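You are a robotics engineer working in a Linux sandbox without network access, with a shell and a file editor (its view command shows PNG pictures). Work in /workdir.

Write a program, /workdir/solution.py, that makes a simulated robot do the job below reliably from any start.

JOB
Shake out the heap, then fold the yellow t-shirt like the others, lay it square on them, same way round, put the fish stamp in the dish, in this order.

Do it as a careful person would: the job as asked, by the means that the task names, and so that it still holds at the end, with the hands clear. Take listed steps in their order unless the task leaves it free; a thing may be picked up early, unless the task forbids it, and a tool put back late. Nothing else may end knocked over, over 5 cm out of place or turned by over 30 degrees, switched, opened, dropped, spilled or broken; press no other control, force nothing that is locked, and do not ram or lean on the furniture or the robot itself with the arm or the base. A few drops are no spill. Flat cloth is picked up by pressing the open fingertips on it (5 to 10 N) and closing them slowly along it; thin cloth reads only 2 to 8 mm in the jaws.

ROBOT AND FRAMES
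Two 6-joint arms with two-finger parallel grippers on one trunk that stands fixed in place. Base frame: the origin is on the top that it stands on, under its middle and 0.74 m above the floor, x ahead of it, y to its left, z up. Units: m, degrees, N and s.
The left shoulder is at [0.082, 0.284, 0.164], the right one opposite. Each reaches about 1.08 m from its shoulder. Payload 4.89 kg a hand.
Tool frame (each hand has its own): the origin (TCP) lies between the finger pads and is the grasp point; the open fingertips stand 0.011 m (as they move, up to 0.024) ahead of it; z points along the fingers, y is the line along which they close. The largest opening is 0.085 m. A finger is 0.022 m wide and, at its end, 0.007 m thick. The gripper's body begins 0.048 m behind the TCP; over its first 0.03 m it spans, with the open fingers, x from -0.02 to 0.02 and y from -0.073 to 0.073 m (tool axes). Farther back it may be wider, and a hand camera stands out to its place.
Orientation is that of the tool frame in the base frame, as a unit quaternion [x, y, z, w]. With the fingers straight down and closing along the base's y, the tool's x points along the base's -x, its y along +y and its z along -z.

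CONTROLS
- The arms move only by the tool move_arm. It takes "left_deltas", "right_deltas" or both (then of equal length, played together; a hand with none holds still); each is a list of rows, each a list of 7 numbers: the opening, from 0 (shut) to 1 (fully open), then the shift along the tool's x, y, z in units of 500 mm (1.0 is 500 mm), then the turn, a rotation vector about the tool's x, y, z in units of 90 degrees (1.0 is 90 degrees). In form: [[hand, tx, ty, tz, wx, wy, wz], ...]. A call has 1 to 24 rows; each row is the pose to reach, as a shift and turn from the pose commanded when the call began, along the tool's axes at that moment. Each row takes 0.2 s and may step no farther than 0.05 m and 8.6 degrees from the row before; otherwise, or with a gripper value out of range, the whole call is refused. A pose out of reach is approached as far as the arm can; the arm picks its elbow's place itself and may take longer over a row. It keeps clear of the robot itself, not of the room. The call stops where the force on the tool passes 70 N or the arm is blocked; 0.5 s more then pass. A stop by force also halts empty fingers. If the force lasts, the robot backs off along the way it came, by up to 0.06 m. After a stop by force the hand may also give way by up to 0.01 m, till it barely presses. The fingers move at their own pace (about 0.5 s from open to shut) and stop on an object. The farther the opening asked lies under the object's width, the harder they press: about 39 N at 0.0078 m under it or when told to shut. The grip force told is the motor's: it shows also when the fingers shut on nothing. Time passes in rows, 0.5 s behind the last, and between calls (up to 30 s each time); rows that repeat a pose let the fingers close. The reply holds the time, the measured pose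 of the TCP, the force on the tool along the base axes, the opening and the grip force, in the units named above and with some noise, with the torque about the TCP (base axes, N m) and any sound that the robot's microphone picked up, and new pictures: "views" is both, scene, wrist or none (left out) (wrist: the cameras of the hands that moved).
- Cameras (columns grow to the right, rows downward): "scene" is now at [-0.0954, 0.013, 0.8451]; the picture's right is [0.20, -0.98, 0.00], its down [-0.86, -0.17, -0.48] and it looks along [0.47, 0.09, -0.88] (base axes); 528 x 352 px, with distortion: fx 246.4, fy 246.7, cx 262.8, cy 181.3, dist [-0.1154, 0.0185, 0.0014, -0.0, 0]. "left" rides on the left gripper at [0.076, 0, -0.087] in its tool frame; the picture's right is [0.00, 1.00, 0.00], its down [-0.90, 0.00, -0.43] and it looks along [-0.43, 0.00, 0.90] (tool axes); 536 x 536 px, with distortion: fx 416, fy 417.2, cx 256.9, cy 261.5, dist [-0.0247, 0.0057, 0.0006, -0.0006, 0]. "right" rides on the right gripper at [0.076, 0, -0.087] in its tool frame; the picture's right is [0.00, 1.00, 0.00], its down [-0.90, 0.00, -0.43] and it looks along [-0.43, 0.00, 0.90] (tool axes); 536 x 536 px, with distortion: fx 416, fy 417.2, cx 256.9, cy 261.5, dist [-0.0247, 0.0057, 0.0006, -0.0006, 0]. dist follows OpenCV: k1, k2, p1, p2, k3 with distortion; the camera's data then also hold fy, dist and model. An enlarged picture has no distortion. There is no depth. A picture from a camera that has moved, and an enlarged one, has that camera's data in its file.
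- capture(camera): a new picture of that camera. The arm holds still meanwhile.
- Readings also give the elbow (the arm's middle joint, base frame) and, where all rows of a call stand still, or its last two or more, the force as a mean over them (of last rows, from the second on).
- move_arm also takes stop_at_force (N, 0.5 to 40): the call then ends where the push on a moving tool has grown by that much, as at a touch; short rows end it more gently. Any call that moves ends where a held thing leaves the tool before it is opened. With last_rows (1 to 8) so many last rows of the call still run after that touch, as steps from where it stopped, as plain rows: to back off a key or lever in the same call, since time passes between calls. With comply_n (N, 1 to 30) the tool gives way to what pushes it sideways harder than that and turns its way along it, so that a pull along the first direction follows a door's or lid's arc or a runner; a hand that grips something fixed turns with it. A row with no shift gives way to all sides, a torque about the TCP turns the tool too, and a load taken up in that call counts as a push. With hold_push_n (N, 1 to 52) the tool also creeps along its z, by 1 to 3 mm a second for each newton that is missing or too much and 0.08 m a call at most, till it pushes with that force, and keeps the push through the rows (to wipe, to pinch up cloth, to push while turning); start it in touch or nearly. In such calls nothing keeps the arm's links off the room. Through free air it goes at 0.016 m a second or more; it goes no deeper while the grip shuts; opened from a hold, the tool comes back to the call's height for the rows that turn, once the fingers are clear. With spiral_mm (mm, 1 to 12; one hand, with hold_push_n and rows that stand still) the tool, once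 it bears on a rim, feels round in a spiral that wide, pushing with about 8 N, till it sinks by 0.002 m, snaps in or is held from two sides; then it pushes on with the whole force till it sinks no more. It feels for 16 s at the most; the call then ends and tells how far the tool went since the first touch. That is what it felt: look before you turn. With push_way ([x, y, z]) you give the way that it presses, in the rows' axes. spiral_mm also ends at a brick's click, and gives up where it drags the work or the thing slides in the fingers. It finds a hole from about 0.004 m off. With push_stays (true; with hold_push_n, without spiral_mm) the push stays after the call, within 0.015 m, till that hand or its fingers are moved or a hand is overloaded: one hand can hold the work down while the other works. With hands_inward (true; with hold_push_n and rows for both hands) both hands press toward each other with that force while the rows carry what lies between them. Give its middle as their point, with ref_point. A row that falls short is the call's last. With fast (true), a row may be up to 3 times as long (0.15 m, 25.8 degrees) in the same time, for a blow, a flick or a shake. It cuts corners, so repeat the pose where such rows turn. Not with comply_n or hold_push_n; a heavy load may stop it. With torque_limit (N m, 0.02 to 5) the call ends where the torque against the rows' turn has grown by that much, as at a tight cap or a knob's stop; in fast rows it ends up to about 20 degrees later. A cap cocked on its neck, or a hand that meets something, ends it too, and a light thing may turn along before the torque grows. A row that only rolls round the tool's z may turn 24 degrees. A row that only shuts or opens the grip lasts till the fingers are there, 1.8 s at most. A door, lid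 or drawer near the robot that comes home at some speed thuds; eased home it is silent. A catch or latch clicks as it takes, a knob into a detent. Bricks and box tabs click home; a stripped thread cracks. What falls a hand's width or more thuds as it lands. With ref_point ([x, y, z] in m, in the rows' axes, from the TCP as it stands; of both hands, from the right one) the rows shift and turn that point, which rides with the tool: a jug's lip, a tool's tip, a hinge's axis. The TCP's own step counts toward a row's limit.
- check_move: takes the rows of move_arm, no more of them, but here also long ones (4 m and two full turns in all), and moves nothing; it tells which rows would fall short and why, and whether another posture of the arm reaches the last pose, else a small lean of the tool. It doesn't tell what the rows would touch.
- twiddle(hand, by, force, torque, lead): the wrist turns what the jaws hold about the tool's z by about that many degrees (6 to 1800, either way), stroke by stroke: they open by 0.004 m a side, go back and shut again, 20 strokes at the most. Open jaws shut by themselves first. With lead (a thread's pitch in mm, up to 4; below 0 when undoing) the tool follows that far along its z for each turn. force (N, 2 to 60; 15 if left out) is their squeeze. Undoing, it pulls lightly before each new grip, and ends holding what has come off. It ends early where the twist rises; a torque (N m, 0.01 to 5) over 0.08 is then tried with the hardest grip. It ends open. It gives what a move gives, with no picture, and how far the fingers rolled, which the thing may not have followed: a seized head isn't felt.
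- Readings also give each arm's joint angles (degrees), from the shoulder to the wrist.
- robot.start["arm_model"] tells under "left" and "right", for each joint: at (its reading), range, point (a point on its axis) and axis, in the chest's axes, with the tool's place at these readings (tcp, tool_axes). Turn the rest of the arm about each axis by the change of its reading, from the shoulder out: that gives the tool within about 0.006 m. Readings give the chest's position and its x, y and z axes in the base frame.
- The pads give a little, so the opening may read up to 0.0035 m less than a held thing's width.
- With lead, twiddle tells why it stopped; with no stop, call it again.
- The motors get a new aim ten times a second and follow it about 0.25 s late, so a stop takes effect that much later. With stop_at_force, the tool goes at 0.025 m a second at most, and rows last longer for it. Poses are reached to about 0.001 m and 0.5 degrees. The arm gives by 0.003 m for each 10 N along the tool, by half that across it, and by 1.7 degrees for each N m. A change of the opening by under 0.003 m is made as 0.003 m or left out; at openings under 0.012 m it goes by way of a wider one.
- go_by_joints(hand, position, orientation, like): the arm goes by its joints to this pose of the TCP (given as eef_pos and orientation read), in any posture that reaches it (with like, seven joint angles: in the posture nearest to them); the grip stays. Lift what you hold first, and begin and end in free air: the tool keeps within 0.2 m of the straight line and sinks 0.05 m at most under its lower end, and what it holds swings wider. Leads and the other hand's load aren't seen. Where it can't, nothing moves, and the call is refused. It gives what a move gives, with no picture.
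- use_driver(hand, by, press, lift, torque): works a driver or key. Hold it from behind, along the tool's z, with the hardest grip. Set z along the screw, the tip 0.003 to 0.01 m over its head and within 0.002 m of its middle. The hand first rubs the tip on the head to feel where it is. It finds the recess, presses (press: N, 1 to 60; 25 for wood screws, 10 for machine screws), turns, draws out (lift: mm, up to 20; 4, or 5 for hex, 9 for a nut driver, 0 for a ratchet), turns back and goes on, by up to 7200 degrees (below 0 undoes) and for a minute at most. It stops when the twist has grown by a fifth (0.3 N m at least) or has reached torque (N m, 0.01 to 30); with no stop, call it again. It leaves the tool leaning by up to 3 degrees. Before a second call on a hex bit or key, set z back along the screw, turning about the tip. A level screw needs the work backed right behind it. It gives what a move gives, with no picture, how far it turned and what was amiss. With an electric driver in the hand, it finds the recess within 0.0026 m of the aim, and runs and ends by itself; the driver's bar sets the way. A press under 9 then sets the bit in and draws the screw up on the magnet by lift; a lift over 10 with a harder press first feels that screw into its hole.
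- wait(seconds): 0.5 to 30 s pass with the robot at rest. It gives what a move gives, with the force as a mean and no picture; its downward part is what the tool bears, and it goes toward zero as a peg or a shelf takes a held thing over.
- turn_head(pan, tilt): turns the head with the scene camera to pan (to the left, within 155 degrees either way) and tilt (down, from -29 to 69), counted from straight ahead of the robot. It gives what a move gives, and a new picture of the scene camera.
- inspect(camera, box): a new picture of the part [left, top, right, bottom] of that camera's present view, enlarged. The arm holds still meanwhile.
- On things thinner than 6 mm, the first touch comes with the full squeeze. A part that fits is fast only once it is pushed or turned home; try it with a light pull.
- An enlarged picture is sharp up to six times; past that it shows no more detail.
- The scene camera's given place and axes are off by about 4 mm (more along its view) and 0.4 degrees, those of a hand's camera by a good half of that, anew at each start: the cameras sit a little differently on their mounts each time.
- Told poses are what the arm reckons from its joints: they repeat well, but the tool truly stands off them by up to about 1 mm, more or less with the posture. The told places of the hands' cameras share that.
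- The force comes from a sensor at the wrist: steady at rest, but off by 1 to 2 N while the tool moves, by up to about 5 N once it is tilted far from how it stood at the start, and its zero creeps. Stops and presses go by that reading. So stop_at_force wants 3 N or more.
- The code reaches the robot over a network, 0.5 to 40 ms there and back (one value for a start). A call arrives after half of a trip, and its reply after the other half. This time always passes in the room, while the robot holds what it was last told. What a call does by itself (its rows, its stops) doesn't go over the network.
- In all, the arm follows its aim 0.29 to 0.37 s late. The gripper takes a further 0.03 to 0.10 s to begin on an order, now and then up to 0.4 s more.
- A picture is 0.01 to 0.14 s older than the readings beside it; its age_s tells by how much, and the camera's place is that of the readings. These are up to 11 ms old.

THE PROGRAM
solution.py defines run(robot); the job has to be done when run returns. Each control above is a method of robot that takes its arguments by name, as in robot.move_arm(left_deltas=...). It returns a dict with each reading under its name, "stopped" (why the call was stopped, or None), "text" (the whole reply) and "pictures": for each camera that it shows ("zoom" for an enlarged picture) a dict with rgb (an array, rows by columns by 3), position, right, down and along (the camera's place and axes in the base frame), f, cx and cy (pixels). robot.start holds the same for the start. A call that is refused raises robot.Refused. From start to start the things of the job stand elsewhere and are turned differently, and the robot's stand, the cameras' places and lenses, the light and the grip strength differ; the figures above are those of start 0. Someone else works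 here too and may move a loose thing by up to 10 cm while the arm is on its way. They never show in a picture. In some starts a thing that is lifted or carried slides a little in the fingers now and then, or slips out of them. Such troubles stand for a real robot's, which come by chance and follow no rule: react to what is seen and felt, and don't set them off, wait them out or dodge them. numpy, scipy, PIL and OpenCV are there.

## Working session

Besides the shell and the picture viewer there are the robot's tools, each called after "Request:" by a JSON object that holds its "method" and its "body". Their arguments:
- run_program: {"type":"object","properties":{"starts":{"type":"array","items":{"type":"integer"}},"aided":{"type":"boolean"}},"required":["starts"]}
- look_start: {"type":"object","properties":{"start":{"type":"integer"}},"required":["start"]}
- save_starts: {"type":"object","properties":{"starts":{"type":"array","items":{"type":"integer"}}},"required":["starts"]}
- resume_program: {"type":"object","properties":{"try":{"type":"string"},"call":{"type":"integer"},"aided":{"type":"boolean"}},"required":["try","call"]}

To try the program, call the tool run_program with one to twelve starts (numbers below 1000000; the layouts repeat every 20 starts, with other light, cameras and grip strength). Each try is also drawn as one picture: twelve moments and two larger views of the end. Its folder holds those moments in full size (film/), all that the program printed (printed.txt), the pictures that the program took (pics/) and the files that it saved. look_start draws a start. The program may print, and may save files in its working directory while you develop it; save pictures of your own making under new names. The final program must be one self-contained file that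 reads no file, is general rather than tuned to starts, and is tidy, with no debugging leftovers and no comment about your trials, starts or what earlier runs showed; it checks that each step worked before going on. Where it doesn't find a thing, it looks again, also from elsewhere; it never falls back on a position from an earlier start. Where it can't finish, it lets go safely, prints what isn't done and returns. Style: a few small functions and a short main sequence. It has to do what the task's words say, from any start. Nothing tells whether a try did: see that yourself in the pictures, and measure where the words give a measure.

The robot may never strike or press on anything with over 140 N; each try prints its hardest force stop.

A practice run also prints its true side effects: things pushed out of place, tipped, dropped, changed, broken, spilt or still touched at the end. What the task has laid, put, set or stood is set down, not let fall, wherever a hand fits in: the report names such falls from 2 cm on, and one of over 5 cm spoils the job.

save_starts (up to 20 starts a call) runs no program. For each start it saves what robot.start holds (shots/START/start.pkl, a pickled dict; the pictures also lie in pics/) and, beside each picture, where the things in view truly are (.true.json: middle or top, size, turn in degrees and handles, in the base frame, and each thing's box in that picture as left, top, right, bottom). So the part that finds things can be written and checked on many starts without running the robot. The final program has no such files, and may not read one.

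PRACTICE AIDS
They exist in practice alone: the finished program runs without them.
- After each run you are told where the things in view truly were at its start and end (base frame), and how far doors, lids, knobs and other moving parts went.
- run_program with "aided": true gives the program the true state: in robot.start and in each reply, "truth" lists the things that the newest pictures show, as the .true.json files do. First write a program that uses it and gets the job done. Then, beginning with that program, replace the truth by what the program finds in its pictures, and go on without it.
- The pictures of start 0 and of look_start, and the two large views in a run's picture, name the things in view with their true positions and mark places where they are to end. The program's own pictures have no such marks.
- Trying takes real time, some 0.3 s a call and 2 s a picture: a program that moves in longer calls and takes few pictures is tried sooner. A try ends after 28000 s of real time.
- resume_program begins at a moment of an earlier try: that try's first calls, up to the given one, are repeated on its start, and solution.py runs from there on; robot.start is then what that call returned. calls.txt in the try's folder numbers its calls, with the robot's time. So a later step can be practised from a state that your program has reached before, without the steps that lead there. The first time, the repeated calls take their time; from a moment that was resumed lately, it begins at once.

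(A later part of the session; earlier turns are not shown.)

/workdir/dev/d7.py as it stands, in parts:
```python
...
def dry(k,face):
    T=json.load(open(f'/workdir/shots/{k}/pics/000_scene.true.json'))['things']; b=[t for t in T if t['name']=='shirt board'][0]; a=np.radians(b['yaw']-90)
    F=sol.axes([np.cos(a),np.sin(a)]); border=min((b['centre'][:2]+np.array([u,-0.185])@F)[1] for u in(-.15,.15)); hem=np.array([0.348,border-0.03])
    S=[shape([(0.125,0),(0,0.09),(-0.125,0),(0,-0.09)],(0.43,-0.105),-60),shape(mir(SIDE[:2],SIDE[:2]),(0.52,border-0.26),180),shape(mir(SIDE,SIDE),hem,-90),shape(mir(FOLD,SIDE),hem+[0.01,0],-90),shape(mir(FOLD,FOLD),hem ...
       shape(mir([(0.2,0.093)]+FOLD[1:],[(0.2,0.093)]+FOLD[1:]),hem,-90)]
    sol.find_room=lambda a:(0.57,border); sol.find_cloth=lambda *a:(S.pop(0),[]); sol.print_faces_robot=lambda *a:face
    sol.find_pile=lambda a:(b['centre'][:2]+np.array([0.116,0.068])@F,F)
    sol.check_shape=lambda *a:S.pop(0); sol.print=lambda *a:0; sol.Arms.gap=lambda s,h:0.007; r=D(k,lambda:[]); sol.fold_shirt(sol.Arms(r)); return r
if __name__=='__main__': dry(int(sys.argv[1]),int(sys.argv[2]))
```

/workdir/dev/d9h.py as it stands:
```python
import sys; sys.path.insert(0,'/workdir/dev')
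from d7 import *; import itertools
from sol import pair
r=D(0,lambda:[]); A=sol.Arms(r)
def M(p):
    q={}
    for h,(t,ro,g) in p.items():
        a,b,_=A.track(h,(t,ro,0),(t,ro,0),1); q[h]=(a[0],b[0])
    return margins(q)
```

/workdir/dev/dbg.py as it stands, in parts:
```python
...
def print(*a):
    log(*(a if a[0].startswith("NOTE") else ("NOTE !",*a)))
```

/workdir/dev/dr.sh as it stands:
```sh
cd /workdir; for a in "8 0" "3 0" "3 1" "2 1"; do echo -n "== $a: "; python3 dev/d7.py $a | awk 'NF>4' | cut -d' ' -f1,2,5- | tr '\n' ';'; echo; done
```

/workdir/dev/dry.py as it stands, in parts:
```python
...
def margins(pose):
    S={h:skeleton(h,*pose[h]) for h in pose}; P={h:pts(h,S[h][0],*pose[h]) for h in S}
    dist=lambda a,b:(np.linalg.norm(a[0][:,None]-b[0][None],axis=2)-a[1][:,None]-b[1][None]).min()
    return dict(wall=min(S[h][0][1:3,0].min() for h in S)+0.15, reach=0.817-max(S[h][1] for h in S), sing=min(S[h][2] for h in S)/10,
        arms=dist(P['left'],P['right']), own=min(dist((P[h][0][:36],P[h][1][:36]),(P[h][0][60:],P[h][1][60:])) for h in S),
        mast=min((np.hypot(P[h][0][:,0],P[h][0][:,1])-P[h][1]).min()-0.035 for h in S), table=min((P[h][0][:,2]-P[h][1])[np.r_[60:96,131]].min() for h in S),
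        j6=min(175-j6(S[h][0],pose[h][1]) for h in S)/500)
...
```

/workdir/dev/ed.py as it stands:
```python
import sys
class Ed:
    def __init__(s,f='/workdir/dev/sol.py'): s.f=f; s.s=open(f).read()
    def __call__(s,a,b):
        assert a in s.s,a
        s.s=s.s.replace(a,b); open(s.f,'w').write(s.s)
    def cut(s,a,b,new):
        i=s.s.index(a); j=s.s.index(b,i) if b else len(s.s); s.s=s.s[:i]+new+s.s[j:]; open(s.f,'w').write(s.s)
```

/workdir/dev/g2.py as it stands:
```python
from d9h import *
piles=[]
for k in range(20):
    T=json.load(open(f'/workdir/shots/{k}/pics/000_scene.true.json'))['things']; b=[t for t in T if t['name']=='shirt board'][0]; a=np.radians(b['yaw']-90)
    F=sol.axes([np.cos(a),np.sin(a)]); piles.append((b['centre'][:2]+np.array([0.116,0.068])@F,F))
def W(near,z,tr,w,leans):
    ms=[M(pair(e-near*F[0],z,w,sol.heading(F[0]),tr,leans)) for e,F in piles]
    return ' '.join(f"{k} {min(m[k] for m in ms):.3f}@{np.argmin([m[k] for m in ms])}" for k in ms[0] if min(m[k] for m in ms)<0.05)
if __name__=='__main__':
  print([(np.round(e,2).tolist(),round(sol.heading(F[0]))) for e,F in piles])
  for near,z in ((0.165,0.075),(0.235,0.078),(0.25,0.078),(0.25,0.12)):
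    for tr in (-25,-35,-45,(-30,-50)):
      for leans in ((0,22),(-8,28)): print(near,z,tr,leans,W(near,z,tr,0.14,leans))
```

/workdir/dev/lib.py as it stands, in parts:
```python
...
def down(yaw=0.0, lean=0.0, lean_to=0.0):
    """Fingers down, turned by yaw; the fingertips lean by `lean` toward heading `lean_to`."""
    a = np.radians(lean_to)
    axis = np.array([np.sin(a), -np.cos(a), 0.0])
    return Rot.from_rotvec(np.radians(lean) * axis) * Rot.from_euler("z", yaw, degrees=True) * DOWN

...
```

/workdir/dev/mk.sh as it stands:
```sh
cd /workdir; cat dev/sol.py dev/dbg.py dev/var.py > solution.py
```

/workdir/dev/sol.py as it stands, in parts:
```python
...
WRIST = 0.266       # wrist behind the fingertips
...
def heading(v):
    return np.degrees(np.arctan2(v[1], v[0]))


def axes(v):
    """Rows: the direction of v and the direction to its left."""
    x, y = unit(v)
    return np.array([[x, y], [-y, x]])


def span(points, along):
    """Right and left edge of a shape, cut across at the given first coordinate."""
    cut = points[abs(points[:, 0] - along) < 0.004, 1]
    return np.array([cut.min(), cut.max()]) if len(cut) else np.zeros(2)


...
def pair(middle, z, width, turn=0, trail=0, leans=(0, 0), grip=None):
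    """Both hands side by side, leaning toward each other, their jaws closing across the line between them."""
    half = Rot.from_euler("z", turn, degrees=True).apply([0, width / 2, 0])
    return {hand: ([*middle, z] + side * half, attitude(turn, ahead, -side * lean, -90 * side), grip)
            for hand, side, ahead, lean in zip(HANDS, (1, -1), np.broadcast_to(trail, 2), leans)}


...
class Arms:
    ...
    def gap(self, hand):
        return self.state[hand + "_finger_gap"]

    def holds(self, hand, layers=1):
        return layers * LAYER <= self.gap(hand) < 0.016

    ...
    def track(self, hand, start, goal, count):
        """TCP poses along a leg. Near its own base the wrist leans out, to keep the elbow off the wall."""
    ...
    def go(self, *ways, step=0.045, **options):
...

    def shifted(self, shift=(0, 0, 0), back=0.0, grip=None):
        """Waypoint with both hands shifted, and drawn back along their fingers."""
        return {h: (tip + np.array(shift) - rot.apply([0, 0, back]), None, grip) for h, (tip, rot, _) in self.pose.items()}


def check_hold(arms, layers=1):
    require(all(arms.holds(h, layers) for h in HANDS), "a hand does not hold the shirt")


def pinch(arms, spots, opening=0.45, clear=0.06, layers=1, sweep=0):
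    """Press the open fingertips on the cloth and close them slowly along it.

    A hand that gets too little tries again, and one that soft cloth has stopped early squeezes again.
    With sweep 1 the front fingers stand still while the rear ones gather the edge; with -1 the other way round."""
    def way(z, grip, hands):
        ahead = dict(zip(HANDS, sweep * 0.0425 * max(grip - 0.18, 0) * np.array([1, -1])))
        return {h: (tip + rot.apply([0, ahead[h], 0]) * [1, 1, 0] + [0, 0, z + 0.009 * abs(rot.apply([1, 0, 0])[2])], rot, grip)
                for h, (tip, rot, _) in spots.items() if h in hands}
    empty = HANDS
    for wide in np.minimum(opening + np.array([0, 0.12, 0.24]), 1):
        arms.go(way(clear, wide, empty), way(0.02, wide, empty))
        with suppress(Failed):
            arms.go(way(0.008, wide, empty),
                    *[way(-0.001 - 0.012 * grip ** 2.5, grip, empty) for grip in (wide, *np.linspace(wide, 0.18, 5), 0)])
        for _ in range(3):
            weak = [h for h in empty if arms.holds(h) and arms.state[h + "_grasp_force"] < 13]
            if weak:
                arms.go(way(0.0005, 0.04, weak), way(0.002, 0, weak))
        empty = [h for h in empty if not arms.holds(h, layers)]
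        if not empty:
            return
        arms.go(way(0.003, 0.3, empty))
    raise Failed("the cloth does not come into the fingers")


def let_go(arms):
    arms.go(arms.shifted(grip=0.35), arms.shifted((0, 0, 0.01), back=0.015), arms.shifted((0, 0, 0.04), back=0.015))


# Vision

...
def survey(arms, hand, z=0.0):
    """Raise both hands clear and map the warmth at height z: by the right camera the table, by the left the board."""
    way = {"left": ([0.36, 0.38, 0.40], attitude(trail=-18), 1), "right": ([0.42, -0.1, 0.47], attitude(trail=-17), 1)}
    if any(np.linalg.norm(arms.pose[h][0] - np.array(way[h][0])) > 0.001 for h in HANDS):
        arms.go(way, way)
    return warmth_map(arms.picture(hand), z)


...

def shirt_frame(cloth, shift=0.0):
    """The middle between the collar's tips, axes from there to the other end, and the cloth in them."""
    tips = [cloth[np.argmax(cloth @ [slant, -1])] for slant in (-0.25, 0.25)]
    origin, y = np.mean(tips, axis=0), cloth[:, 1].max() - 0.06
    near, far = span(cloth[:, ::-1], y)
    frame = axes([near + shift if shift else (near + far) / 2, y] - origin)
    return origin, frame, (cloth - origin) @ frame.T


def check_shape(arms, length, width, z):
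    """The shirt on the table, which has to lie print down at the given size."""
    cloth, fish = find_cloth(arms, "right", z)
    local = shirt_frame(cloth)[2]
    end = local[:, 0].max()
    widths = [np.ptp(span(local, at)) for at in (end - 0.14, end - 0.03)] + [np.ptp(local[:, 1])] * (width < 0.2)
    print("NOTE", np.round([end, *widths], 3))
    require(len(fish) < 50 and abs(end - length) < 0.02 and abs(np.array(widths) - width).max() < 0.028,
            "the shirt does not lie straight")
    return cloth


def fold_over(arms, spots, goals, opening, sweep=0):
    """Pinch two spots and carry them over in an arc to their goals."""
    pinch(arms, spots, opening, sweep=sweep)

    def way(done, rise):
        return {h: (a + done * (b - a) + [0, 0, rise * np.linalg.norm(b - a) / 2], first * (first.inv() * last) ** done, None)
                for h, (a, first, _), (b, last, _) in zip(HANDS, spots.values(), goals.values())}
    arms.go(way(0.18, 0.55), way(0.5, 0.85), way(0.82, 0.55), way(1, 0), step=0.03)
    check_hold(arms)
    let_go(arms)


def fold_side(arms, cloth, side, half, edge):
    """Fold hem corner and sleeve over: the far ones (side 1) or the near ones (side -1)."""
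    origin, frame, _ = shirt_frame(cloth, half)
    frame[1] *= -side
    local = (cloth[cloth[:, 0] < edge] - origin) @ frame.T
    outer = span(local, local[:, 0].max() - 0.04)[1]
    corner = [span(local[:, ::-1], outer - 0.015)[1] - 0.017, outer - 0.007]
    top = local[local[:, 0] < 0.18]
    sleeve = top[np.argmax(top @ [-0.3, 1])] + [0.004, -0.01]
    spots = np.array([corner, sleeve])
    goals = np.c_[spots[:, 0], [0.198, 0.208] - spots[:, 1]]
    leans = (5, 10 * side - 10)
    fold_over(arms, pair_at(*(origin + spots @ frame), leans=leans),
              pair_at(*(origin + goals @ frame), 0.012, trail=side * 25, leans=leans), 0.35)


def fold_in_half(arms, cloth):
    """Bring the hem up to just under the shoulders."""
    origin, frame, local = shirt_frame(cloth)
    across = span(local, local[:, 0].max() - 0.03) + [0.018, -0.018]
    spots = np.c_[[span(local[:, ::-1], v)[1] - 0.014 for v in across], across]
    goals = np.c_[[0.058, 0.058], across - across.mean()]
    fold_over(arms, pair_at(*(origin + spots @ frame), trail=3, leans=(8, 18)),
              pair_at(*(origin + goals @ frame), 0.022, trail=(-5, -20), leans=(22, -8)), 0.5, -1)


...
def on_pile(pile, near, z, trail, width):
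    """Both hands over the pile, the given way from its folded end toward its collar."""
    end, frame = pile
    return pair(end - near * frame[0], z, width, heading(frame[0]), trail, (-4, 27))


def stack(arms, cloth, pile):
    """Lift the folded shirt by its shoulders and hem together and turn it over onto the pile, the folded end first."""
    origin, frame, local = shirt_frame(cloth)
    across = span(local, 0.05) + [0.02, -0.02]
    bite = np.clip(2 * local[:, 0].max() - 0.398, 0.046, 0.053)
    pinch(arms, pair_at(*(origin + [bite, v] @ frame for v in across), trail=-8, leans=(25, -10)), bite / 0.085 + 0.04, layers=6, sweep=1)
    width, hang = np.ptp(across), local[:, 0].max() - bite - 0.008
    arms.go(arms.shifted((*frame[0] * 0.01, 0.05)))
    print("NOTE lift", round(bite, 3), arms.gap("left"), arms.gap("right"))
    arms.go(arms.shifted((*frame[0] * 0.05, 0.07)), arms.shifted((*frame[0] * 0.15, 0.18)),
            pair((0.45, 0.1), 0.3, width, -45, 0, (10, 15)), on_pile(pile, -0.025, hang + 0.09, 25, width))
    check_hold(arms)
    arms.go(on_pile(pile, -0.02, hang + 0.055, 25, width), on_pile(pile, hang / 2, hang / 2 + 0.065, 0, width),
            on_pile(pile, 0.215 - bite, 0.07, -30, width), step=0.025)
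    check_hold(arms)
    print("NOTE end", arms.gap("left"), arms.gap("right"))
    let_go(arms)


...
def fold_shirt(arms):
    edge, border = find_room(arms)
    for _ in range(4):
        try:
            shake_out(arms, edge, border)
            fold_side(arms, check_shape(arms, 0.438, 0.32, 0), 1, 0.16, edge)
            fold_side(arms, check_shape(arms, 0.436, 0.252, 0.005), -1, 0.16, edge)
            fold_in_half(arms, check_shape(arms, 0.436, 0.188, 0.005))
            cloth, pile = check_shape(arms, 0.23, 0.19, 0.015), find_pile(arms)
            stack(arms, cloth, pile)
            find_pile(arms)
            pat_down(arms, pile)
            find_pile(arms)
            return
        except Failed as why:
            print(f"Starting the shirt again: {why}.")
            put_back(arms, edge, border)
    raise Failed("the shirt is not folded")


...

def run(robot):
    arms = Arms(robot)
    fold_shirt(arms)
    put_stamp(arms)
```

```bash
cd /workdir/dev; python3 - <<'E'
from ed import *
rep=Ed()
rep('''for grip in (wide, *np.linspace(wide, 0.18, 5), 0)])
        for _ in range(3):
            weak = [h for h in empty if arms.holds(h) and arms.state[h + "_grasp_force"] < 13]
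            if weak:
                arms.go(way(0.0005, 0.04, weak), way(0.002, 0, weak))
''','''for grip in (wide, wide, *np.linspace(wide, 0.18, 5), 0)])
        weak = [h for h in empty if arms.holds(h) and arms.state[h + "_grasp_force"] < 10]
        if weak:
            arms.go(way(0.001, 0.04, weak))
            arms.go(way(0.003, 0, weak))
''')
rep.cut('def let_go','# Vision','''def let_go(arms, brush=(0, 0)):
    """Open the hands and rise; the fingertips swing out by brush, to lay the pinched edge down."""
    def way(part, rise):
        shift = np.array([*brush, 0]) * part
        swing = Rot.from_rotvec(np.cross(shift, [0, 0, 1]) / WRIST)
        return {h: (tip + shift + [0, 0, rise], swing * rot, 0.35) for h, (tip, rot, _) in arms.pose.items()}
    arms.go(way(0.15, 0.004), way(0.25, 0.012), way(0.5, 0.02), way(0.75, 0.024), way(1, 0.028), way(1, 0.07))


''')
rep('''    def shifted(self, shift=(0, 0, 0), back=0.0, grip=None):
        """Waypoint with both hands shifted, and drawn back along their fingers."""
        return {h: (tip + np.array(shift) - rot.apply([0, 0, back]), None, grip) for h, (tip, rot, _) in self.pose.items()}
''','''    def shifted(self, shift=(0, 0, 0)):
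        return {h: (tip + np.array(shift), None, None) for h, (tip, _, _) in self.pose.items()}
''')
rep.cut('def shirt_frame','def check_shape','''def shirt_frame(cloth, half=None):
    """The middle of the collar end, axes from there to the other end, and the cloth in them.

    The middle line runs through the collar and at half from the near edge; without half, midway between both edges."""
    origin = np.mean([cloth[np.argmax(cloth @ [slant, -1])] for slant in (-0.25, 0.25)], axis=0)
    y = cloth[:, 1].max() - 0.05
    near, far = span(cloth[:, ::-1], y)
    if half is None:
        half, origin[0] = (far - near) / 2, span(cloth[:, ::-1], origin[1] + 0.045).mean()
    frame = axes([near + half, y] - origin)
    return origin, frame, (cloth - origin) @ frame.T


''')
rep('opening, sweep=0):\n    """Pinch two','opening, brush, sweep=0):\n    """Pinch two')
rep('''step=0.03)
    check_hold(arms)
    let_go(arms)''','''step=0.03)
    check_hold(arms)
    let_go(arms, brush)''')
rep('leans=leans), 0.35)','leans=leans), 0.35, -SIDE_BRUSH * frame[1])')
rep('0.5, -1)','0.5, -HEM_BRUSH * frame[0], sweep=-1)')
rep('trail, (-4, 27))','trail, (15, 12 + trail / 5))')
rep('bite = np.clip(2 * local[:, 0].max() - 0.398, 0.046, 0.053)','bite = 0.048')
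rep('leans=(25, -10)','leans=(15, -5)')
rep('-45, 0, (10, 15))','-45, 0, (15, 10))')
rep('0.215 - bite, 0.07, -30','0.218 - bite, 0.07, -31')
rep('''arms.gap("right"))
    let_go(arms)''','''arms.gap("right"))
    let_go(arms, -TOP_BRUSH * pile[1][0])''')
rep('for _ in range(4):\n        try:\n            shake_out','for _ in range(ROUNDS):\n        try:\n            shake_out')
rep('def run(robot)','SIDE_BRUSH, HEM_BRUSH, TOP_BRUSH, ROUNDS = 0.025, 0.045, 0.055, 1\n\n\ndef run(robot)')
E
cat > var.py <<'E'
def vary(v):
    return {"SIDE_BRUSH":[0,0.025][v%2],"HEM_BRUSH":[0.025,0.045][v//2%2],"TOP_BRUSH":[0.035,0.055,0.055][v%3],"put_stamp":lambda a:0}
E
sh dr.sh; sh mk.sh
```

```text
== 8 0: 18 lay_flat j6 0.032@17;20 let_go wall 0.029@5;27 pinch wall 0.033@1;33 pinch j6 0.023@15;34 pinch j6 0.023@0;35 pinch j6 0.026@0;36 pinch j6 0.026@0;37 fold_over j6 0.030@0;39 pinch arms 0.020@1;44 stack arms 0.020@2;47 pat_down arms 0.002@13;48 pat_down arms -0.003@2;49 pat_down arms -0.008@2;50 pat_down arms -0.010@2;
== 3 0: 18 lay_flat j6 0.022@17;27 pinch wall 0.019@2;33 pinch j6 0.030@15;34 pinch j6 0.030@0;35 pinch j6 0.033@0;36 pinch j6 0.033@0;39 pinch arms 0.011@1;43 stack arms 0.023@1;44 stack arms 0.001@2;47 pat_down arms -0.016@13;48 pat_down arms -0.025@2;49 pat_down arms -0.033@2;50 pat_down arms -0.032@2;
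== 3 1: 19 lay_flat j6 0.030@11;20 let_go j6 0.030@0;27 pinch wall 0.019@2;33 pinch j6 0.030@15;34 pinch j6 0.030@0;35 pinch j6 0.033@0;36 pinch j6 0.033@0;39 pinch arms 0.011@1;43 stack arms 0.023@1;44 stack arms 0.001@2;47 pat_down arms -0.016@13;48 pat_down arms -0.025@2;49 pat_down arms -0.033@2;50 pat_down arms -0.032@2;
== 2 1: 19 lay_flat j6 0.026@11;20 let_go j6 0.026@0;27 pinch wall 0.027@1;33 pinch j6 0.025@15;34 pinch j6 0.025@0;35 pinch j6 0.029@0;36 pinch j6 0.029@0;37 fold_over j6 0.032@0;39 pinch arms 0.017@1;43 stack arms 0.031@1;44 stack arms 0.014@2;46 let_go arms 0.001@5;47 pat_down arms 0.004@13;48 pat_down arms -0.001@2;49 pat_down arms -0.005@2;50 pat_down arms -0.006@2;
```

```bash
cd /workdir/dev; python3 - <<'E'
from ed import *
rep=Ed()
rep.cut('def let_go','# Vision','''def let_go(arms, brush=(0, 0)):
    """Open the hands and rise; the fingertips swing out by brush, to lay the pinched edge down."""
    brush = np.array([*brush, 0])
    arms.go(*[{h: (tip + out * brush + [0, 0, up], Rot.from_rotvec(np.cross(brush, [0, 0, swing / WRIST])) * rot, 0.35)
               for h, (tip, rot, _) in arms.pose.items()}
              for out, swing, up in ((0.15, 0.15, 0.004), (0.25, 0.25, 0.012), (0.5, 0.5, 0.02), (0.75, 0.75, 0.024),
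                                     (1, 1, 0.028), (0.6, 1, 0.07))])


''')
rep=Ed('d7.py')
rep("sol.find_pile=lambda a:(b['centre'][:2]+np.array([0.116,0.068])@F,F)","sol.find_pile=lambda a:(sol.survey(a,'left'),b['centre'][:2]+np.array([0.116,0.068])@F,F)[1:]")
rep("sol.check_shape=lambda *a:S.pop(0)","sol.check_shape=lambda *a:(sol.survey(a[0],'left'),S.pop(0))[1]")
rep("sol.find_cloth=lambda *a:(S.pop(0),[])","sol.find_cloth=lambda *a:(sol.survey(a[0],'left'),S.pop(0),[])[1:]")
E
cat > g3.py <<'E'
from g2 import *
def path(ws):
    m={}
    for a,b in zip(ws,ws[1:]):
        T={h:A.track(h,(np.array(a[h][0]),a[h][1],0),(np.array(b[h][0]),b[h][1],0),6) for h in a}
        for i in range(7):
            for k,v in margins({h:(T[h][0][i],T[h][1][i]) for h in T}).items(): m[k]=min(m.get(k,1),v)
    return m
def S(ms): return ' '.join(f"{k[:2]}{min(m[k] for m in ms)*1000:.0f}" for k in ms[0] if min(m[k] for m in ms)<0.04)
if __name__=='__main__':
  for pick in ((15,-5),(20,-10),(20,-5),(17,-10)):
    print(pick,'lift',S([path([pair((x,y+d),z,0.15,-90,-8,pick) for d,z in ((0,0),(0.01,0.05),(0.06,0.12),(0.16,0.23))]) for x in (0.355,0.39) for y in (-0.23,-0.27)]))
  for mid in (((0.45,0.1),-45,0,(15,10)),((0.45,0.1),-45,0,(10,15)),((0.45,0.05),-45,0,(20,10)),((0.48,0.05),-45,0,(15,10)),((0.45,0.0),-40,0,(15,10)),((0.47,-0.05),-40,0,(15,10))):
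    print(mid,S([path([pair((0.36,-0.18),0.12,0.15,-90,-8,(20,-8)),pair((0.38,-0.09),0.23,0.15,-80,-8,(20,0)),pair(mid[0],0.3,0.15,*mid[1:]),sol.on_pile(piles[k],-0.025,0.26,25,0.15)]) for k in (2,3,8)]))
E
python3 g3.py; sh dr.sh
```

```text
(15, -5) lift wa36 ar10
(20, -10) lift re34 ar28
(20, -5) lift wa36 re34 ar27
(17, -10) lift ar18
((0.45, 0.1), -45, 0, (15, 10)) wa40
((0.45, 0.1), -45, 0, (10, 15)) wa40
((0.45, 0.05), -45, 0, (20, 10)) wa40
((0.48, 0.05), -45, 0, (15, 10)) wa40
((0.45, 0.0), -40, 0, (15, 10)) wa40
((0.47, -0.05), -40, 0, (15, 10)) wa40
== 8 0: 20 lay_flat j6 0.032@17;22 let_go wall 0.029@5;23 survey wall 0.027@0;31 pinch wall 0.028@14;38 pinch j6 0.023@23;39 pinch j6 0.023@0;40 pinch j6 0.026@0;41 pinch j6 0.026@0;42 fold_over j6 0.030@0;46 pinch arms 0.020@22;51 stack arms 0.020@2;53 let_go reach 0.024@6;
== 3 0: 20 lay_flat j6 0.022@17;23 survey wall 0.028@1;31 pinch wall 0.017@14;38 pinch j6 0.030@22;39 pinch j6 0.030@0;40 pinch j6 0.033@0;41 pinch j6 0.033@0;46 pinch arms 0.011@22;50 stack arms 0.023@1;51 stack arms 0.001@2;
== 3 1: 21 lay_flat j6 0.030@11;22 let_go j6 0.030@5;32 pinch wall 0.017@14;39 pinch j6 0.030@22;40 pinch j6 0.030@0;41 pinch j6 0.033@0;42 pinch j6 0.033@0;47 pinch arms 0.011@22;51 stack arms 0.023@1;52 stack arms 0.001@2;
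== 2 1: 21 lay_flat j6 0.026@11;22 let_go j6 0.026@5;32 pinch wall 0.028@14;39 pinch j6 0.025@22;40 pinch j6 0.025@0;41 pinch j6 0.029@0;42 pinch j6 0.029@0;43 fold_over j6 0.032@0;47 pinch arms 0.017@22;51 stack arms 0.031@1;52 stack arms 0.014@2;54 let_go arms 0.015@4;55 survey arms 0.035@0;
```

```bash
cd /workdir/dev; python3 - <<'E'
from ed import *
rep=Ed()
rep.cut('def let_go','# Vision','''def let_go(arms, brush=(0, 0)):
    """Open the hands and rise; the fingertips swing out by brush, to lay the pinched edge down."""
    def way(part, rise):
        shift = np.array([*brush, 0]) * part
        swing = Rot.from_rotvec(np.cross(shift, [0, 0, 1.25 / WRIST]))
        return {h: (tip + shift + [0, 0, rise], swing * rot, 0.35) for h, (tip, rot, _) in arms.pose.items()}
    arms.go(way(0.15, 0.004), way(0.25, 0.012), way(0.5, 0.02), way(0.75, 0.024), way(1, 0.028), way(1, 0.07))


''')
rep('leans=(15, -5)','leans=(20, -8)')
rep('arms.shifted((*frame[0] * 0.15, 0.18))','pair(origin + 0.2 * frame[0], 0.23, width, -80, -8, (20, 0))')
E
sh dr.sh; sh mk.sh
```

```text
== 8 0: 20 lay_flat j6 0.032@17;22 let_go wall 0.029@5;23 survey wall 0.027@0;31 pinch wall 0.028@14;38 pinch j6 0.023@22;39 pinch j6 0.023@0;40 pinch j6 0.026@0;41 pinch j6 0.026@0;42 fold_over j6 0.030@0;51 stack wall 0.034@5;53 let_go reach 0.030@5;
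== 3 0: 20 lay_flat j6 0.022@17;23 survey wall 0.028@1;31 pinch wall 0.017@14;38 pinch j6 0.030@22;39 pinch j6 0.030@0;40 pinch j6 0.033@0;41 pinch j6 0.033@0;46 pinch reach 0.032@22 arms 0.029@22;51 stack arms 0.020@1;
== 3 1: 21 lay_flat j6 0.030@11;22 let_go j6 0.030@5;32 pinch wall 0.017@14;39 pinch j6 0.030@22;40 pinch j6 0.030@0;41 pinch j6 0.033@0;42 pinch j6 0.033@0;47 pinch reach 0.032@22 arms 0.029@22;52 stack arms 0.020@1;
== 2 1: 21 lay_flat j6 0.026@11;22 let_go j6 0.026@5;32 pinch wall 0.028@14;39 pinch j6 0.025@22;40 pinch j6 0.025@0;41 pinch j6 0.029@0;42 pinch j6 0.029@0;43 fold_over j6 0.032@0;47 pinch arms 0.035@22;52 stack wall 0.035@5 arms 0.031@1;54 let_go arms 0.004@5;55 survey arms 0.011@0;
```

```bash
cd /workdir/dev; cat > g4.py <<'E'
from g3 import *
for near,z,tr in ((0.225,0.098,-46),(0.225,0.14,-46),(0.215,0.098,-43),(0.215,0.14,-43),(0.2,0.14,-43),(0.19,0.14,-40)):
    print(near,z,tr,[S([M(pair(e-near*F[0],z,0.15,sol.heading(F[0]),tr,l)) for e,F in piles]) for l in ((15,6),(10,6),(10,12))])
E
python3 g4.py
```

```text
0.225 0.098 -46 ['re40 ar20', 're40 ar27', 'ar24']
0.225 0.14 -46 ['re30 ar3', 're30 ar11', 'ar10']
0.215 0.098 -43 ['ar26', 'ar33', 'ar29']
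0.215 0.14 -43 ['re30 ar12', 're30 ar20', 'ar19']
0.2 0.14 -43 ['re22 ar30', 're22 ar38', 'ar37']
0.19 0.14 -40 ['re23 ar39', 're23', '']
```

```bash
cd /workdir/dev; python3 - <<'E'
from ed import *
rep=Ed()
rep('way(1, 0.07))','way(0.4, 0.075))')
rep('arms.shifted((*frame[0] * 0.05, 0.07)), pair(origin','pair(origin')
rep('(15, 12 + trail / 5)','(13, 12 + trail / 5)')
rep('0.045, 0.055, 1','0.045, 0.048, 1')
E
sed -i 's/\[0.035,0.055,0.055\]/[0.035,0.048,0.048]/' var.py; sh dr.sh | sed 's/.*fold_over//'; sh mk.sh
```

```text
 j6 0.030@0;50 stack wall 0.034@5;52 let_go reach 0.028@6;
== 3 0: 20 lay_flat j6 0.022@17;23 survey wall 0.028@1;31 pinch wall 0.017@14;38 pinch j6 0.030@22;39 pinch j6 0.030@0;40 pinch j6 0.033@0;41 pinch j6 0.033@0;45 pinch reach 0.032@22 arms 0.029@22;50 stack arms 0.027@2;
== 3 1: 21 lay_flat j6 0.030@11;22 let_go j6 0.030@5;32 pinch wall 0.017@14;39 pinch j6 0.030@22;40 pinch j6 0.030@0;41 pinch j6 0.033@0;42 pinch j6 0.033@0;46 pinch reach 0.032@22 arms 0.029@22;51 stack arms 0.027@2;
 j6 0.032@0;46 pinch arms 0.035@22;51 stack wall 0.035@5;53 let_go arms 0.028@4;
```

Request:
{"method": "run_program", "body": {"starts": [0,1,2,3,4,5,6,7,8,9,10,11], "aided": true}}

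```text
start 0: the program ran to its end; ended at 174 s after 65 calls; force stops 0; side effects: none; picture: runs/023_start0/film.png
truly, at the start (base frame, m): yellow t-shirt middle [0.433, -0.096, 0.032], its own corners (two of the hem, then the upper outer ends) [[0.354, -0.1, 0.001], [0.426, -0.091, 0.001], [0.482, -0.194, 0.001], [0.378, -0.019, 0.001]], the middle of its top edge [0.517, -0.118, 0.005], 21% lying open; fish stamp middle [0.276, 0.21, 0.023], turned 90.0 degrees; dish top [0.416, 0.21, 0.013], turned 90.0 degrees; folded yellow t-shirt middle [0.371, 0.415, 0.04], turned 91.0 degrees; folded yellow t-shirt middle [0.361, 0.411, 0.019], turned 89.0 degrees; dish middle [0.416, 0.21, 0.017], turned 90.0 degrees; shirt board middle [0.366, 0.345, 0.005], turned 90.0 degrees
truly, at the end (base frame, m): yellow t-shirt middle [0.37, 0.408, 0.063], its own corners (two of the hem, then the upper outer ends) [[0.266, 0.375, 0.062], [0.274, 0.464, 0.069], [0.369, 0.429, 0.058], [0.374, 0.4, 0.069]], the middle of its top edge [0.272, 0.411, 0.061], 27% lying open; fish stamp middle [0.276, 0.21, 0.023], turned 90.0 degrees; dish top [0.416, 0.21, 0.013], turned 90.0 degrees; folded yellow t-shirt middle [0.371, 0.415, 0.04], turned 91.0 degrees; folded yellow t-shirt middle [0.361, 0.411, 0.019], turned 89.0 degrees; shirt board middle [0.366, 0.345, 0.005], turned 90.0 degrees; dish middle [0.416, 0.21, 0.017], turned 90.0 degrees

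start 1: the program ran to its end; ended at 172 s after 65 calls; force stops 0; side effects: none; picture: runs/023_start1/film.png
truly, at the start (base frame, m): yellow t-shirt middle [0.433, -0.096, 0.032], its own corners (two of the hem, then the upper outer ends) [[0.354, -0.1, 0.001], [0.426, -0.091, 0.001], [0.482, -0.194, 0.001], [0.378, -0.019, 0.001]], the middle of its top edge [0.517, -0.118, 0.005], 21% lying open; fish stamp middle [0.272, 0.213, 0.023], turned 94.0 degrees; dish top [0.412, 0.222, 0.013], turned 94.0 degrees; dish middle [0.412, 0.222, 0.017], turned 94.0 degrees; folded yellow t-shirt middle [0.353, 0.423, 0.04], turned 95.0 degrees; shirt board middle [0.353, 0.354, 0.005], turned 94.0 degrees; folded yellow t-shirt middle [0.341, 0.416, 0.019], turned 93.0 degrees
truly, at the end (base frame, m): yellow t-shirt middle [0.351, 0.428, 0.062], its own corners (two of the hem, then the upper outer ends) [[0.257, 0.37, 0.063], [0.253, 0.491, 0.077], [0.354, 0.475, 0.067], [0.359, 0.413, 0.062]], the middle of its top edge [0.267, 0.426, 0.077], 28% lying open; fish stamp middle [0.272, 0.213, 0.023], turned 94.0 degrees; dish top [0.412, 0.222, 0.013], turned 94.0 degrees; folded yellow t-shirt middle [0.353, 0.423, 0.04], turned 95.0 degrees; folded yellow t-shirt middle [0.341, 0.416, 0.019], turned 93.0 degrees; shirt board middle [0.353, 0.354, 0.005], turned 94.0 degrees; dish middle [0.412, 0.222, 0.017], turned 94.0 degrees

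start 2: the program ran to its end; ended at 163 s after 62 calls; force stops 0; side effects: none; picture: runs/023_start2/film.png
truly, at the start (base frame, m): yellow t-shirt middle [0.427, -0.114, 0.032], its own corners (two of the hem, then the upper outer ends) [[0.506, -0.11, 0.001], [0.434, -0.119, 0.001], [0.378, -0.016, 0.001], [0.482, -0.191, 0.001]], the middle of its top edge [0.343, -0.092, 0.005], 20% lying open; fish stamp middle [0.265, 0.221, 0.023], turned 96.0 degrees; dish top [0.404, 0.235, 0.013], turned 96.0 degrees; dish middle [0.404, 0.235, 0.017], turned 96.0 degrees; shirt board middle [0.341, 0.364, 0.005], turned 96.0 degrees
truly, at the end (base frame, m): yellow t-shirt middle [0.345, 0.439, 0.063], its own corners (two of the hem, then the upper outer ends) [[0.263, 0.395, 0.06], [0.245, 0.453, 0.065], [0.325, 0.46, 0.069], [0.334, 0.444, 0.057]], the middle of its top edge [0.239, 0.429, 0.063], 27% lying open; fish stamp middle [0.265, 0.221, 0.023], turned 96.0 degrees; dish top [0.404, 0.235, 0.013], turned 96.0 degrees; folded yellow t-shirt middle [0.339, 0.434, 0.04], turned 97.0 degrees; folded yellow t-shirt middle [0.327, 0.425, 0.019], turned 94.0 degrees; shirt board middle [0.341, 0.364, 0.005], turned 96.0 degrees; dish middle [0.404, 0.235, 0.017], turned 96.0 degrees

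start 3: the program ran to its end; ended at 163 s after 64 calls; force stops 0; side effects: none; picture: runs/023_start3/film.png
truly, at the start (base frame, m): yellow t-shirt middle [0.427, -0.114, 0.032], its own corners (two of the hem, then the upper outer ends) [[0.506, -0.11, 0.001], [0.434, -0.119, 0.001], [0.378, -0.016, 0.001], [0.482, -0.191, 0.001]], the middle of its top edge [0.343, -0.092, 0.005], 20% lying open; fish stamp middle [0.211, 0.265, 0.023], turned 72.0 degrees; dish top [0.344, 0.221, 0.013], turned 72.0 degrees; dish middle [0.344, 0.221, 0.017], turned 72.0 degrees; folded yellow t-shirt middle [0.365, 0.43, 0.04], turned 73.0 degrees; shirt board middle [0.339, 0.365, 0.005], turned 72.0 degrees; folded yellow t-shirt middle [0.356, 0.428, 0.019], turned 70.0 degrees
truly, at the end (base frame, m): yellow t-shirt middle [0.361, 0.429, 0.062], its own corners (two of the hem, then the upper outer ends) [[0.267, 0.435, 0.064], [0.267, 0.49, 0.063], [0.343, 0.494, 0.062], [0.34, 0.441, 0.062]], the middle of its top edge [0.275, 0.468, 0.058], 29% lying open; fish stamp middle [0.211, 0.265, 0.023], turned 72.0 degrees; dish top [0.344, 0.221, 0.013], turned 72.0 degrees; folded yellow t-shirt middle [0.365, 0.43, 0.04], turned 73.0 degrees; folded yellow t-shirt middle [0.356, 0.428, 0.019], turned 70.0 degrees; shirt board middle [0.339, 0.365, 0.005], turned 72.0 degrees; dish middle [0.344, 0.221, 0.017], turned 72.0 degrees

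start 4: the program ran to its end; ended at 178 s after 66 calls; force stops 0; side effects: none; picture: runs/023_start4/film.png
truly, at the start (base frame, m): yellow t-shirt middle [0.433, -0.096, 0.032], its own corners (two of the hem, then the upper outer ends) [[0.354, -0.1, 0.001], [0.426, -0.091, 0.001], [0.482, -0.194, 0.001], [0.378, -0.019, 0.001]], the middle of its top edge [0.517, -0.118, 0.005], 21% lying open; fish stamp middle [0.25, 0.221, 0.023], turned 88.0 degrees; dish top [0.39, 0.215, 0.013], turned 88.0 degrees; folded yellow t-shirt middle [0.353, 0.422, 0.04], turned 89.0 degrees; folded yellow t-shirt middle [0.343, 0.42, 0.019], turned 86.0 degrees; shirt board middle [0.345, 0.352, 0.005], turned 88.0 degrees; dish middle [0.39, 0.215, 0.017], turned 88.0 degrees
truly, at the end (base frame, m): yellow t-shirt middle [0.36, 0.428, 0.063], its own corners (two of the hem, then the upper outer ends) [[0.256, 0.396, 0.06], [0.256, 0.462, 0.062], [0.363, 0.444, 0.067], [0.367, 0.408, 0.056]], the middle of its top edge [0.266, 0.433, 0.057], 28% lying open; fish stamp middle [0.25, 0.221, 0.023], turned 88.0 degrees; dish top [0.39, 0.215, 0.013], turned 88.0 degrees; folded yellow t-shirt middle [0.353, 0.422, 0.04], turned 89.0 degrees; folded yellow t-shirt middle [0.343, 0.42, 0.019], turned 86.0 degrees; shirt board middle [0.345, 0.352, 0.005], turned 88.0 degrees; dish middle [0.39, 0.215, 0.017], turned 88.0 degrees

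start 5: the program ran to its end; ended at 161 s after 61 calls; force stops 0; side effects: none; picture: runs/023_start5/film.png
truly, at the start (base frame, m): yellow t-shirt middle [0.433, -0.096, 0.032], its own corners (two of the hem, then the upper outer ends) [[0.354, -0.1, 0.001], [0.426, -0.091, 0.001], [0.482, -0.194, 0.001], [0.378, -0.019, 0.001]], the middle of its top edge [0.517, -0.118, 0.005], 21% lying open; fish stamp middle [0.272, 0.241, 0.023], turned 86.0 degrees; dish top [0.412, 0.231, 0.013], turned 86.0 degrees; folded yellow t-shirt middle [0.381, 0.438, 0.04], turned 87.0 degrees; folded yellow t-shirt middle [0.371, 0.438, 0.019], turned 85.0 degrees; shirt board middle [0.371, 0.369, 0.005], turned 86.0 degrees; dish middle [0.412, 0.231, 0.017], turned 86.0 degrees
truly, at the end (base frame, m): yellow t-shirt middle [0.355, -0.157, 0.012], its own corners (two of the hem, then the upper outer ends) [[0.324, -0.239, 0.007], [0.39, -0.234, 0.011], [0.452, -0.191, 0.009], [0.382, -0.186, 0.01]], the middle of its top edge [0.373, -0.27, 0.005], 28% lying open; fish stamp middle [0.272, 0.241, 0.023], turned 86.0 degrees; dish top [0.412, 0.231, 0.013], turned 86.0 degrees

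start 6: the program ran to its end; ended at 173 s after 64 calls; force stops 0; side effects: none; picture: runs/023_start6/film.png
truly, at the start (base frame, m): yellow t-shirt middle [0.427, -0.114, 0.032], its own corners (two of the hem, then the upper outer ends) [[0.506, -0.11, 0.001], [0.434, -0.119, 0.001], [0.378, -0.016, 0.001], [0.482, -0.191, 0.001]], the middle of its top edge [0.343, -0.092, 0.005], 20% lying open; fish stamp middle [0.261, 0.236, 0.023], turned 83.0 degrees; dish top [0.4, 0.219, 0.013], turned 83.0 degrees; dish middle [0.4, 0.219, 0.017], turned 83.0 degrees; shirt board middle [0.367, 0.359, 0.005], turned 83.0 degrees; folded yellow t-shirt middle [0.381, 0.427, 0.04], turned 84.0 degrees
truly, at the end (base frame, m): yellow t-shirt middle [0.387, 0.429, 0.064], its own corners (two of the hem, then the upper outer ends) [[0.303, 0.391, 0.059], [0.293, 0.461, 0.061], [0.354, 0.456, 0.064], [0.387, 0.445, 0.061]], the middle of its top edge [0.28, 0.439, 0.057], 27% lying open; fish stamp middle [0.261, 0.236, 0.023], turned 83.0 degrees; dish top [0.4, 0.219, 0.013], turned 83.0 degrees; folded yellow t-shirt middle [0.381, 0.427, 0.04], turned 84.0 degrees; folded yellow t-shirt middle [0.371, 0.43, 0.019], turned 81.0 degrees; shirt board middle [0.367, 0.359, 0.005], turned 83.0 degrees; dish middle [0.4, 0.219, 0.017], turned 83.0 degrees

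start 7: the program ran to its end; ended at 186 s after 70 calls; force stops 0; side effects: none; picture: runs/023_start7/film.png
truly, at the start (base frame, m): yellow t-shirt middle [0.427, -0.114, 0.032], its own corners (two of the hem, then the upper outer ends) [[0.506, -0.11, 0.001], [0.434, -0.119, 0.001], [0.378, -0.016, 0.001], [0.482, -0.191, 0.001]], the middle of its top edge [0.343, -0.092, 0.005], 20% lying open; fish stamp middle [0.266, 0.211, 0.023], turned 95.0 degrees; dish top [0.405, 0.223, 0.013], turned 95.0 degrees; dish middle [0.405, 0.223, 0.017], turned 95.0 degrees; shirt board middle [0.344, 0.354, 0.005], turned 95.0 degrees
truly, at the end (base frame, m): yellow t-shirt middle [0.35, 0.428, 0.063], its own corners (two of the hem, then the upper outer ends) [[0.255, 0.38, 0.064], [0.243, 0.456, 0.061], [0.35, 0.441, 0.072], [0.339, 0.442, 0.057]], the middle of its top edge [0.242, 0.412, 0.058], 28% lying open; fish stamp middle [0.266, 0.211, 0.023], turned 95.0 degrees; dish top [0.405, 0.223, 0.013], turned 95.0 degrees; folded yellow t-shirt middle [0.343, 0.424, 0.04], turned 96.0 degrees; folded yellow t-shirt middle [0.331, 0.415, 0.019], turned 94.0 degrees; shirt board middle [0.344, 0.354, 0.005], turned 95.0 degrees; dish middle [0.405, 0.223, 0.017], turned 95.0 degrees

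start 8: the program ran to its end; ended at 170 s after 63 calls; force stops 0; side effects: none; picture: runs/023_start8/film.png
truly, at the start (base frame, m): yellow t-shirt middle [0.433, -0.096, 0.032], its own corners (two of the hem, then the upper outer ends) [[0.354, -0.1, 0.001], [0.426, -0.091, 0.001], [0.482, -0.194, 0.001], [0.378, -0.019, 0.001]], the middle of its top edge [0.517, -0.118, 0.005], 21% lying open; fish stamp middle [0.308, 0.229, 0.023], turned 89.0 degrees; dish top [0.448, 0.227, 0.013], turned 89.0 degrees; folded yellow t-shirt middle [0.406, 0.432, 0.04], turned 90.0 degrees; folded yellow t-shirt middle [0.396, 0.429, 0.019], turned 88.0 degrees; dish middle [0.448, 0.227, 0.017], turned 89.0 degrees; shirt board middle [0.4, 0.363, 0.005], turned 89.0 degrees
truly, at the end (base frame, m): yellow t-shirt middle [0.404, 0.427, 0.063], its own corners (two of the hem, then the upper outer ends) [[0.305, 0.41, 0.061], [0.299, 0.454, 0.063], [0.413, 0.463, 0.061], [0.401, 0.41, 0.069]], the middle of its top edge [0.302, 0.435, 0.061], 25% lying open; fish stamp middle [0.308, 0.229, 0.023], turned 89.0 degrees; dish top [0.448, 0.227, 0.013], turned 89.0 degrees; folded yellow t-shirt middle [0.406, 0.432, 0.04], turned 90.0 degrees; folded yellow t-shirt middle [0.396, 0.429, 0.019], turned 88.0 degrees; shirt board middle [0.4, 0.363, 0.005], turned 89.0 degrees; dish middle [0.448, 0.227, 0.017], turned 89.0 degrees

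start 9: the program ran to its end; ended at 175 s after 66 calls; force stops 0; side effects: none; picture: runs/023_start9/film.png
truly, at the start (base frame, m): yellow t-shirt middle [0.427, -0.114, 0.032], its own corners (two of the hem, then the upper outer ends) [[0.506, -0.11, 0.001], [0.434, -0.119, 0.001], [0.378, -0.016, 0.001], [0.482, -0.191, 0.001]], the middle of its top edge [0.343, -0.092, 0.005], 20% lying open; fish stamp middle [0.265, 0.252, 0.023], turned 82.0 degrees; dish top [0.404, 0.232, 0.013], turned 82.0 degrees; dish middle [0.404, 0.232, 0.017], turned 82.0 degrees; shirt board middle [0.373, 0.373, 0.005], turned 82.0 degrees; folded yellow t-shirt middle [0.388, 0.441, 0.04], turned 83.0 degrees; folded yellow t-shirt middle [0.378, 0.445, 0.019], turned 81.0 degrees
truly, at the end (base frame, m): yellow t-shirt middle [0.378, -0.163, 0.012], its own corners (two of the hem, then the upper outer ends) [[0.34, -0.241, 0.008], [0.418, -0.249, 0.007], [0.42, -0.206, 0.01], [0.401, -0.178, 0.013]], the middle of its top edge [0.375, -0.274, 0.002], 29% lying open; fish stamp middle [0.265, 0.252, 0.023], turned 82.0 degrees; dish top [0.404, 0.232, 0.013], turned 82.0 degrees

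start 10: the program ran to its end; ended at 179 s after 67 calls; force stops 0; side effects: none; picture: runs/023_start10/film.png
truly, at the start (base frame, m): yellow t-shirt middle [0.433, -0.096, 0.032], its own corners (two of the hem, then the upper outer ends) [[0.354, -0.1, 0.001], [0.426, -0.091, 0.001], [0.482, -0.194, 0.001], [0.378, -0.019, 0.001]], the middle of its top edge [0.517, -0.118, 0.005], 21% lying open; fish stamp middle [0.267, 0.206, 0.023], turned 91.0 degrees; dish top [0.407, 0.209, 0.013], turned 91.0 degrees; dish middle [0.407, 0.209, 0.017], turned 91.0 degrees; folded yellow t-shirt middle [0.358, 0.413, 0.04], turned 93.0 degrees; shirt board middle [0.354, 0.343, 0.005], turned 91.0 degrees; folded yellow t-shirt middle [0.347, 0.408, 0.019], turned 90.0 degrees
truly, at the end (base frame, m): yellow t-shirt middle [0.37, 0.405, 0.063], its own corners (two of the hem, then the upper outer ends) [[0.269, 0.371, 0.065], [0.285, 0.437, 0.063], [0.382, 0.425, 0.068], [0.356, 0.428, 0.058]], the middle of its top edge [0.263, 0.396, 0.064], 27% lying open; fish stamp middle [0.267, 0.206, 0.023], turned 91.0 degrees; dish top [0.407, 0.209, 0.013], turned 91.0 degrees; folded yellow t-shirt middle [0.358, 0.413, 0.04], turned 93.0 degrees; folded yellow t-shirt middle [0.347, 0.408, 0.019], turned 90.0 degrees; shirt board middle [0.354, 0.343, 0.005], turned 91.0 degrees; dish middle [0.407, 0.209, 0.017], turned 91.0 degrees

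start 11: the program ran to its end; ended at 167 s after 63 calls; force stops 0; side effects: none; picture: runs/023_start11/film.png
truly, at the start (base frame, m): yellow t-shirt middle [0.433, -0.096, 0.032], its own corners (two of the hem, then the upper outer ends) [[0.354, -0.1, 0.001], [0.426, -0.091, 0.001], [0.482, -0.194, 0.001], [0.378, -0.019, 0.001]], the middle of its top edge [0.517, -0.118, 0.005], 21% lying open; fish stamp middle [0.265, 0.202, 0.023], turned 93.0 degrees; dish top [0.405, 0.209, 0.013], turned 93.0 degrees; dish middle [0.405, 0.209, 0.017], turned 93.0 degrees; folded yellow t-shirt middle [0.35, 0.411, 0.04], turned 94.0 degrees; shirt board middle [0.348, 0.342, 0.005], turned 93.0 degrees; folded yellow t-shirt middle [0.338, 0.405, 0.019], turned 92.0 degrees
truly, at the end (base frame, m): yellow t-shirt middle [0.355, 0.41, 0.063], its own corners (two of the hem, then the upper outer ends) [[0.26, 0.362, 0.06], [0.273, 0.448, 0.066], [0.332, 0.467, 0.067], [0.353, 0.425, 0.067]], the middle of its top edge [0.252, 0.405, 0.058], 27% lying open; fish stamp middle [0.265, 0.202, 0.023], turned 93.0 degrees; dish top [0.405, 0.209, 0.013], turned 93.0 degrees; folded yellow t-shirt middle [0.35, 0.411, 0.04], turned 94.0 degrees; folded yellow t-shirt middle [0.338, 0.405, 0.019], turned 92.0 degrees; shirt board middle [0.348, 0.342, 0.005], turned 93.0 degrees; dish middle [0.405, 0.209, 0.017], turned 93.0 degrees
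```

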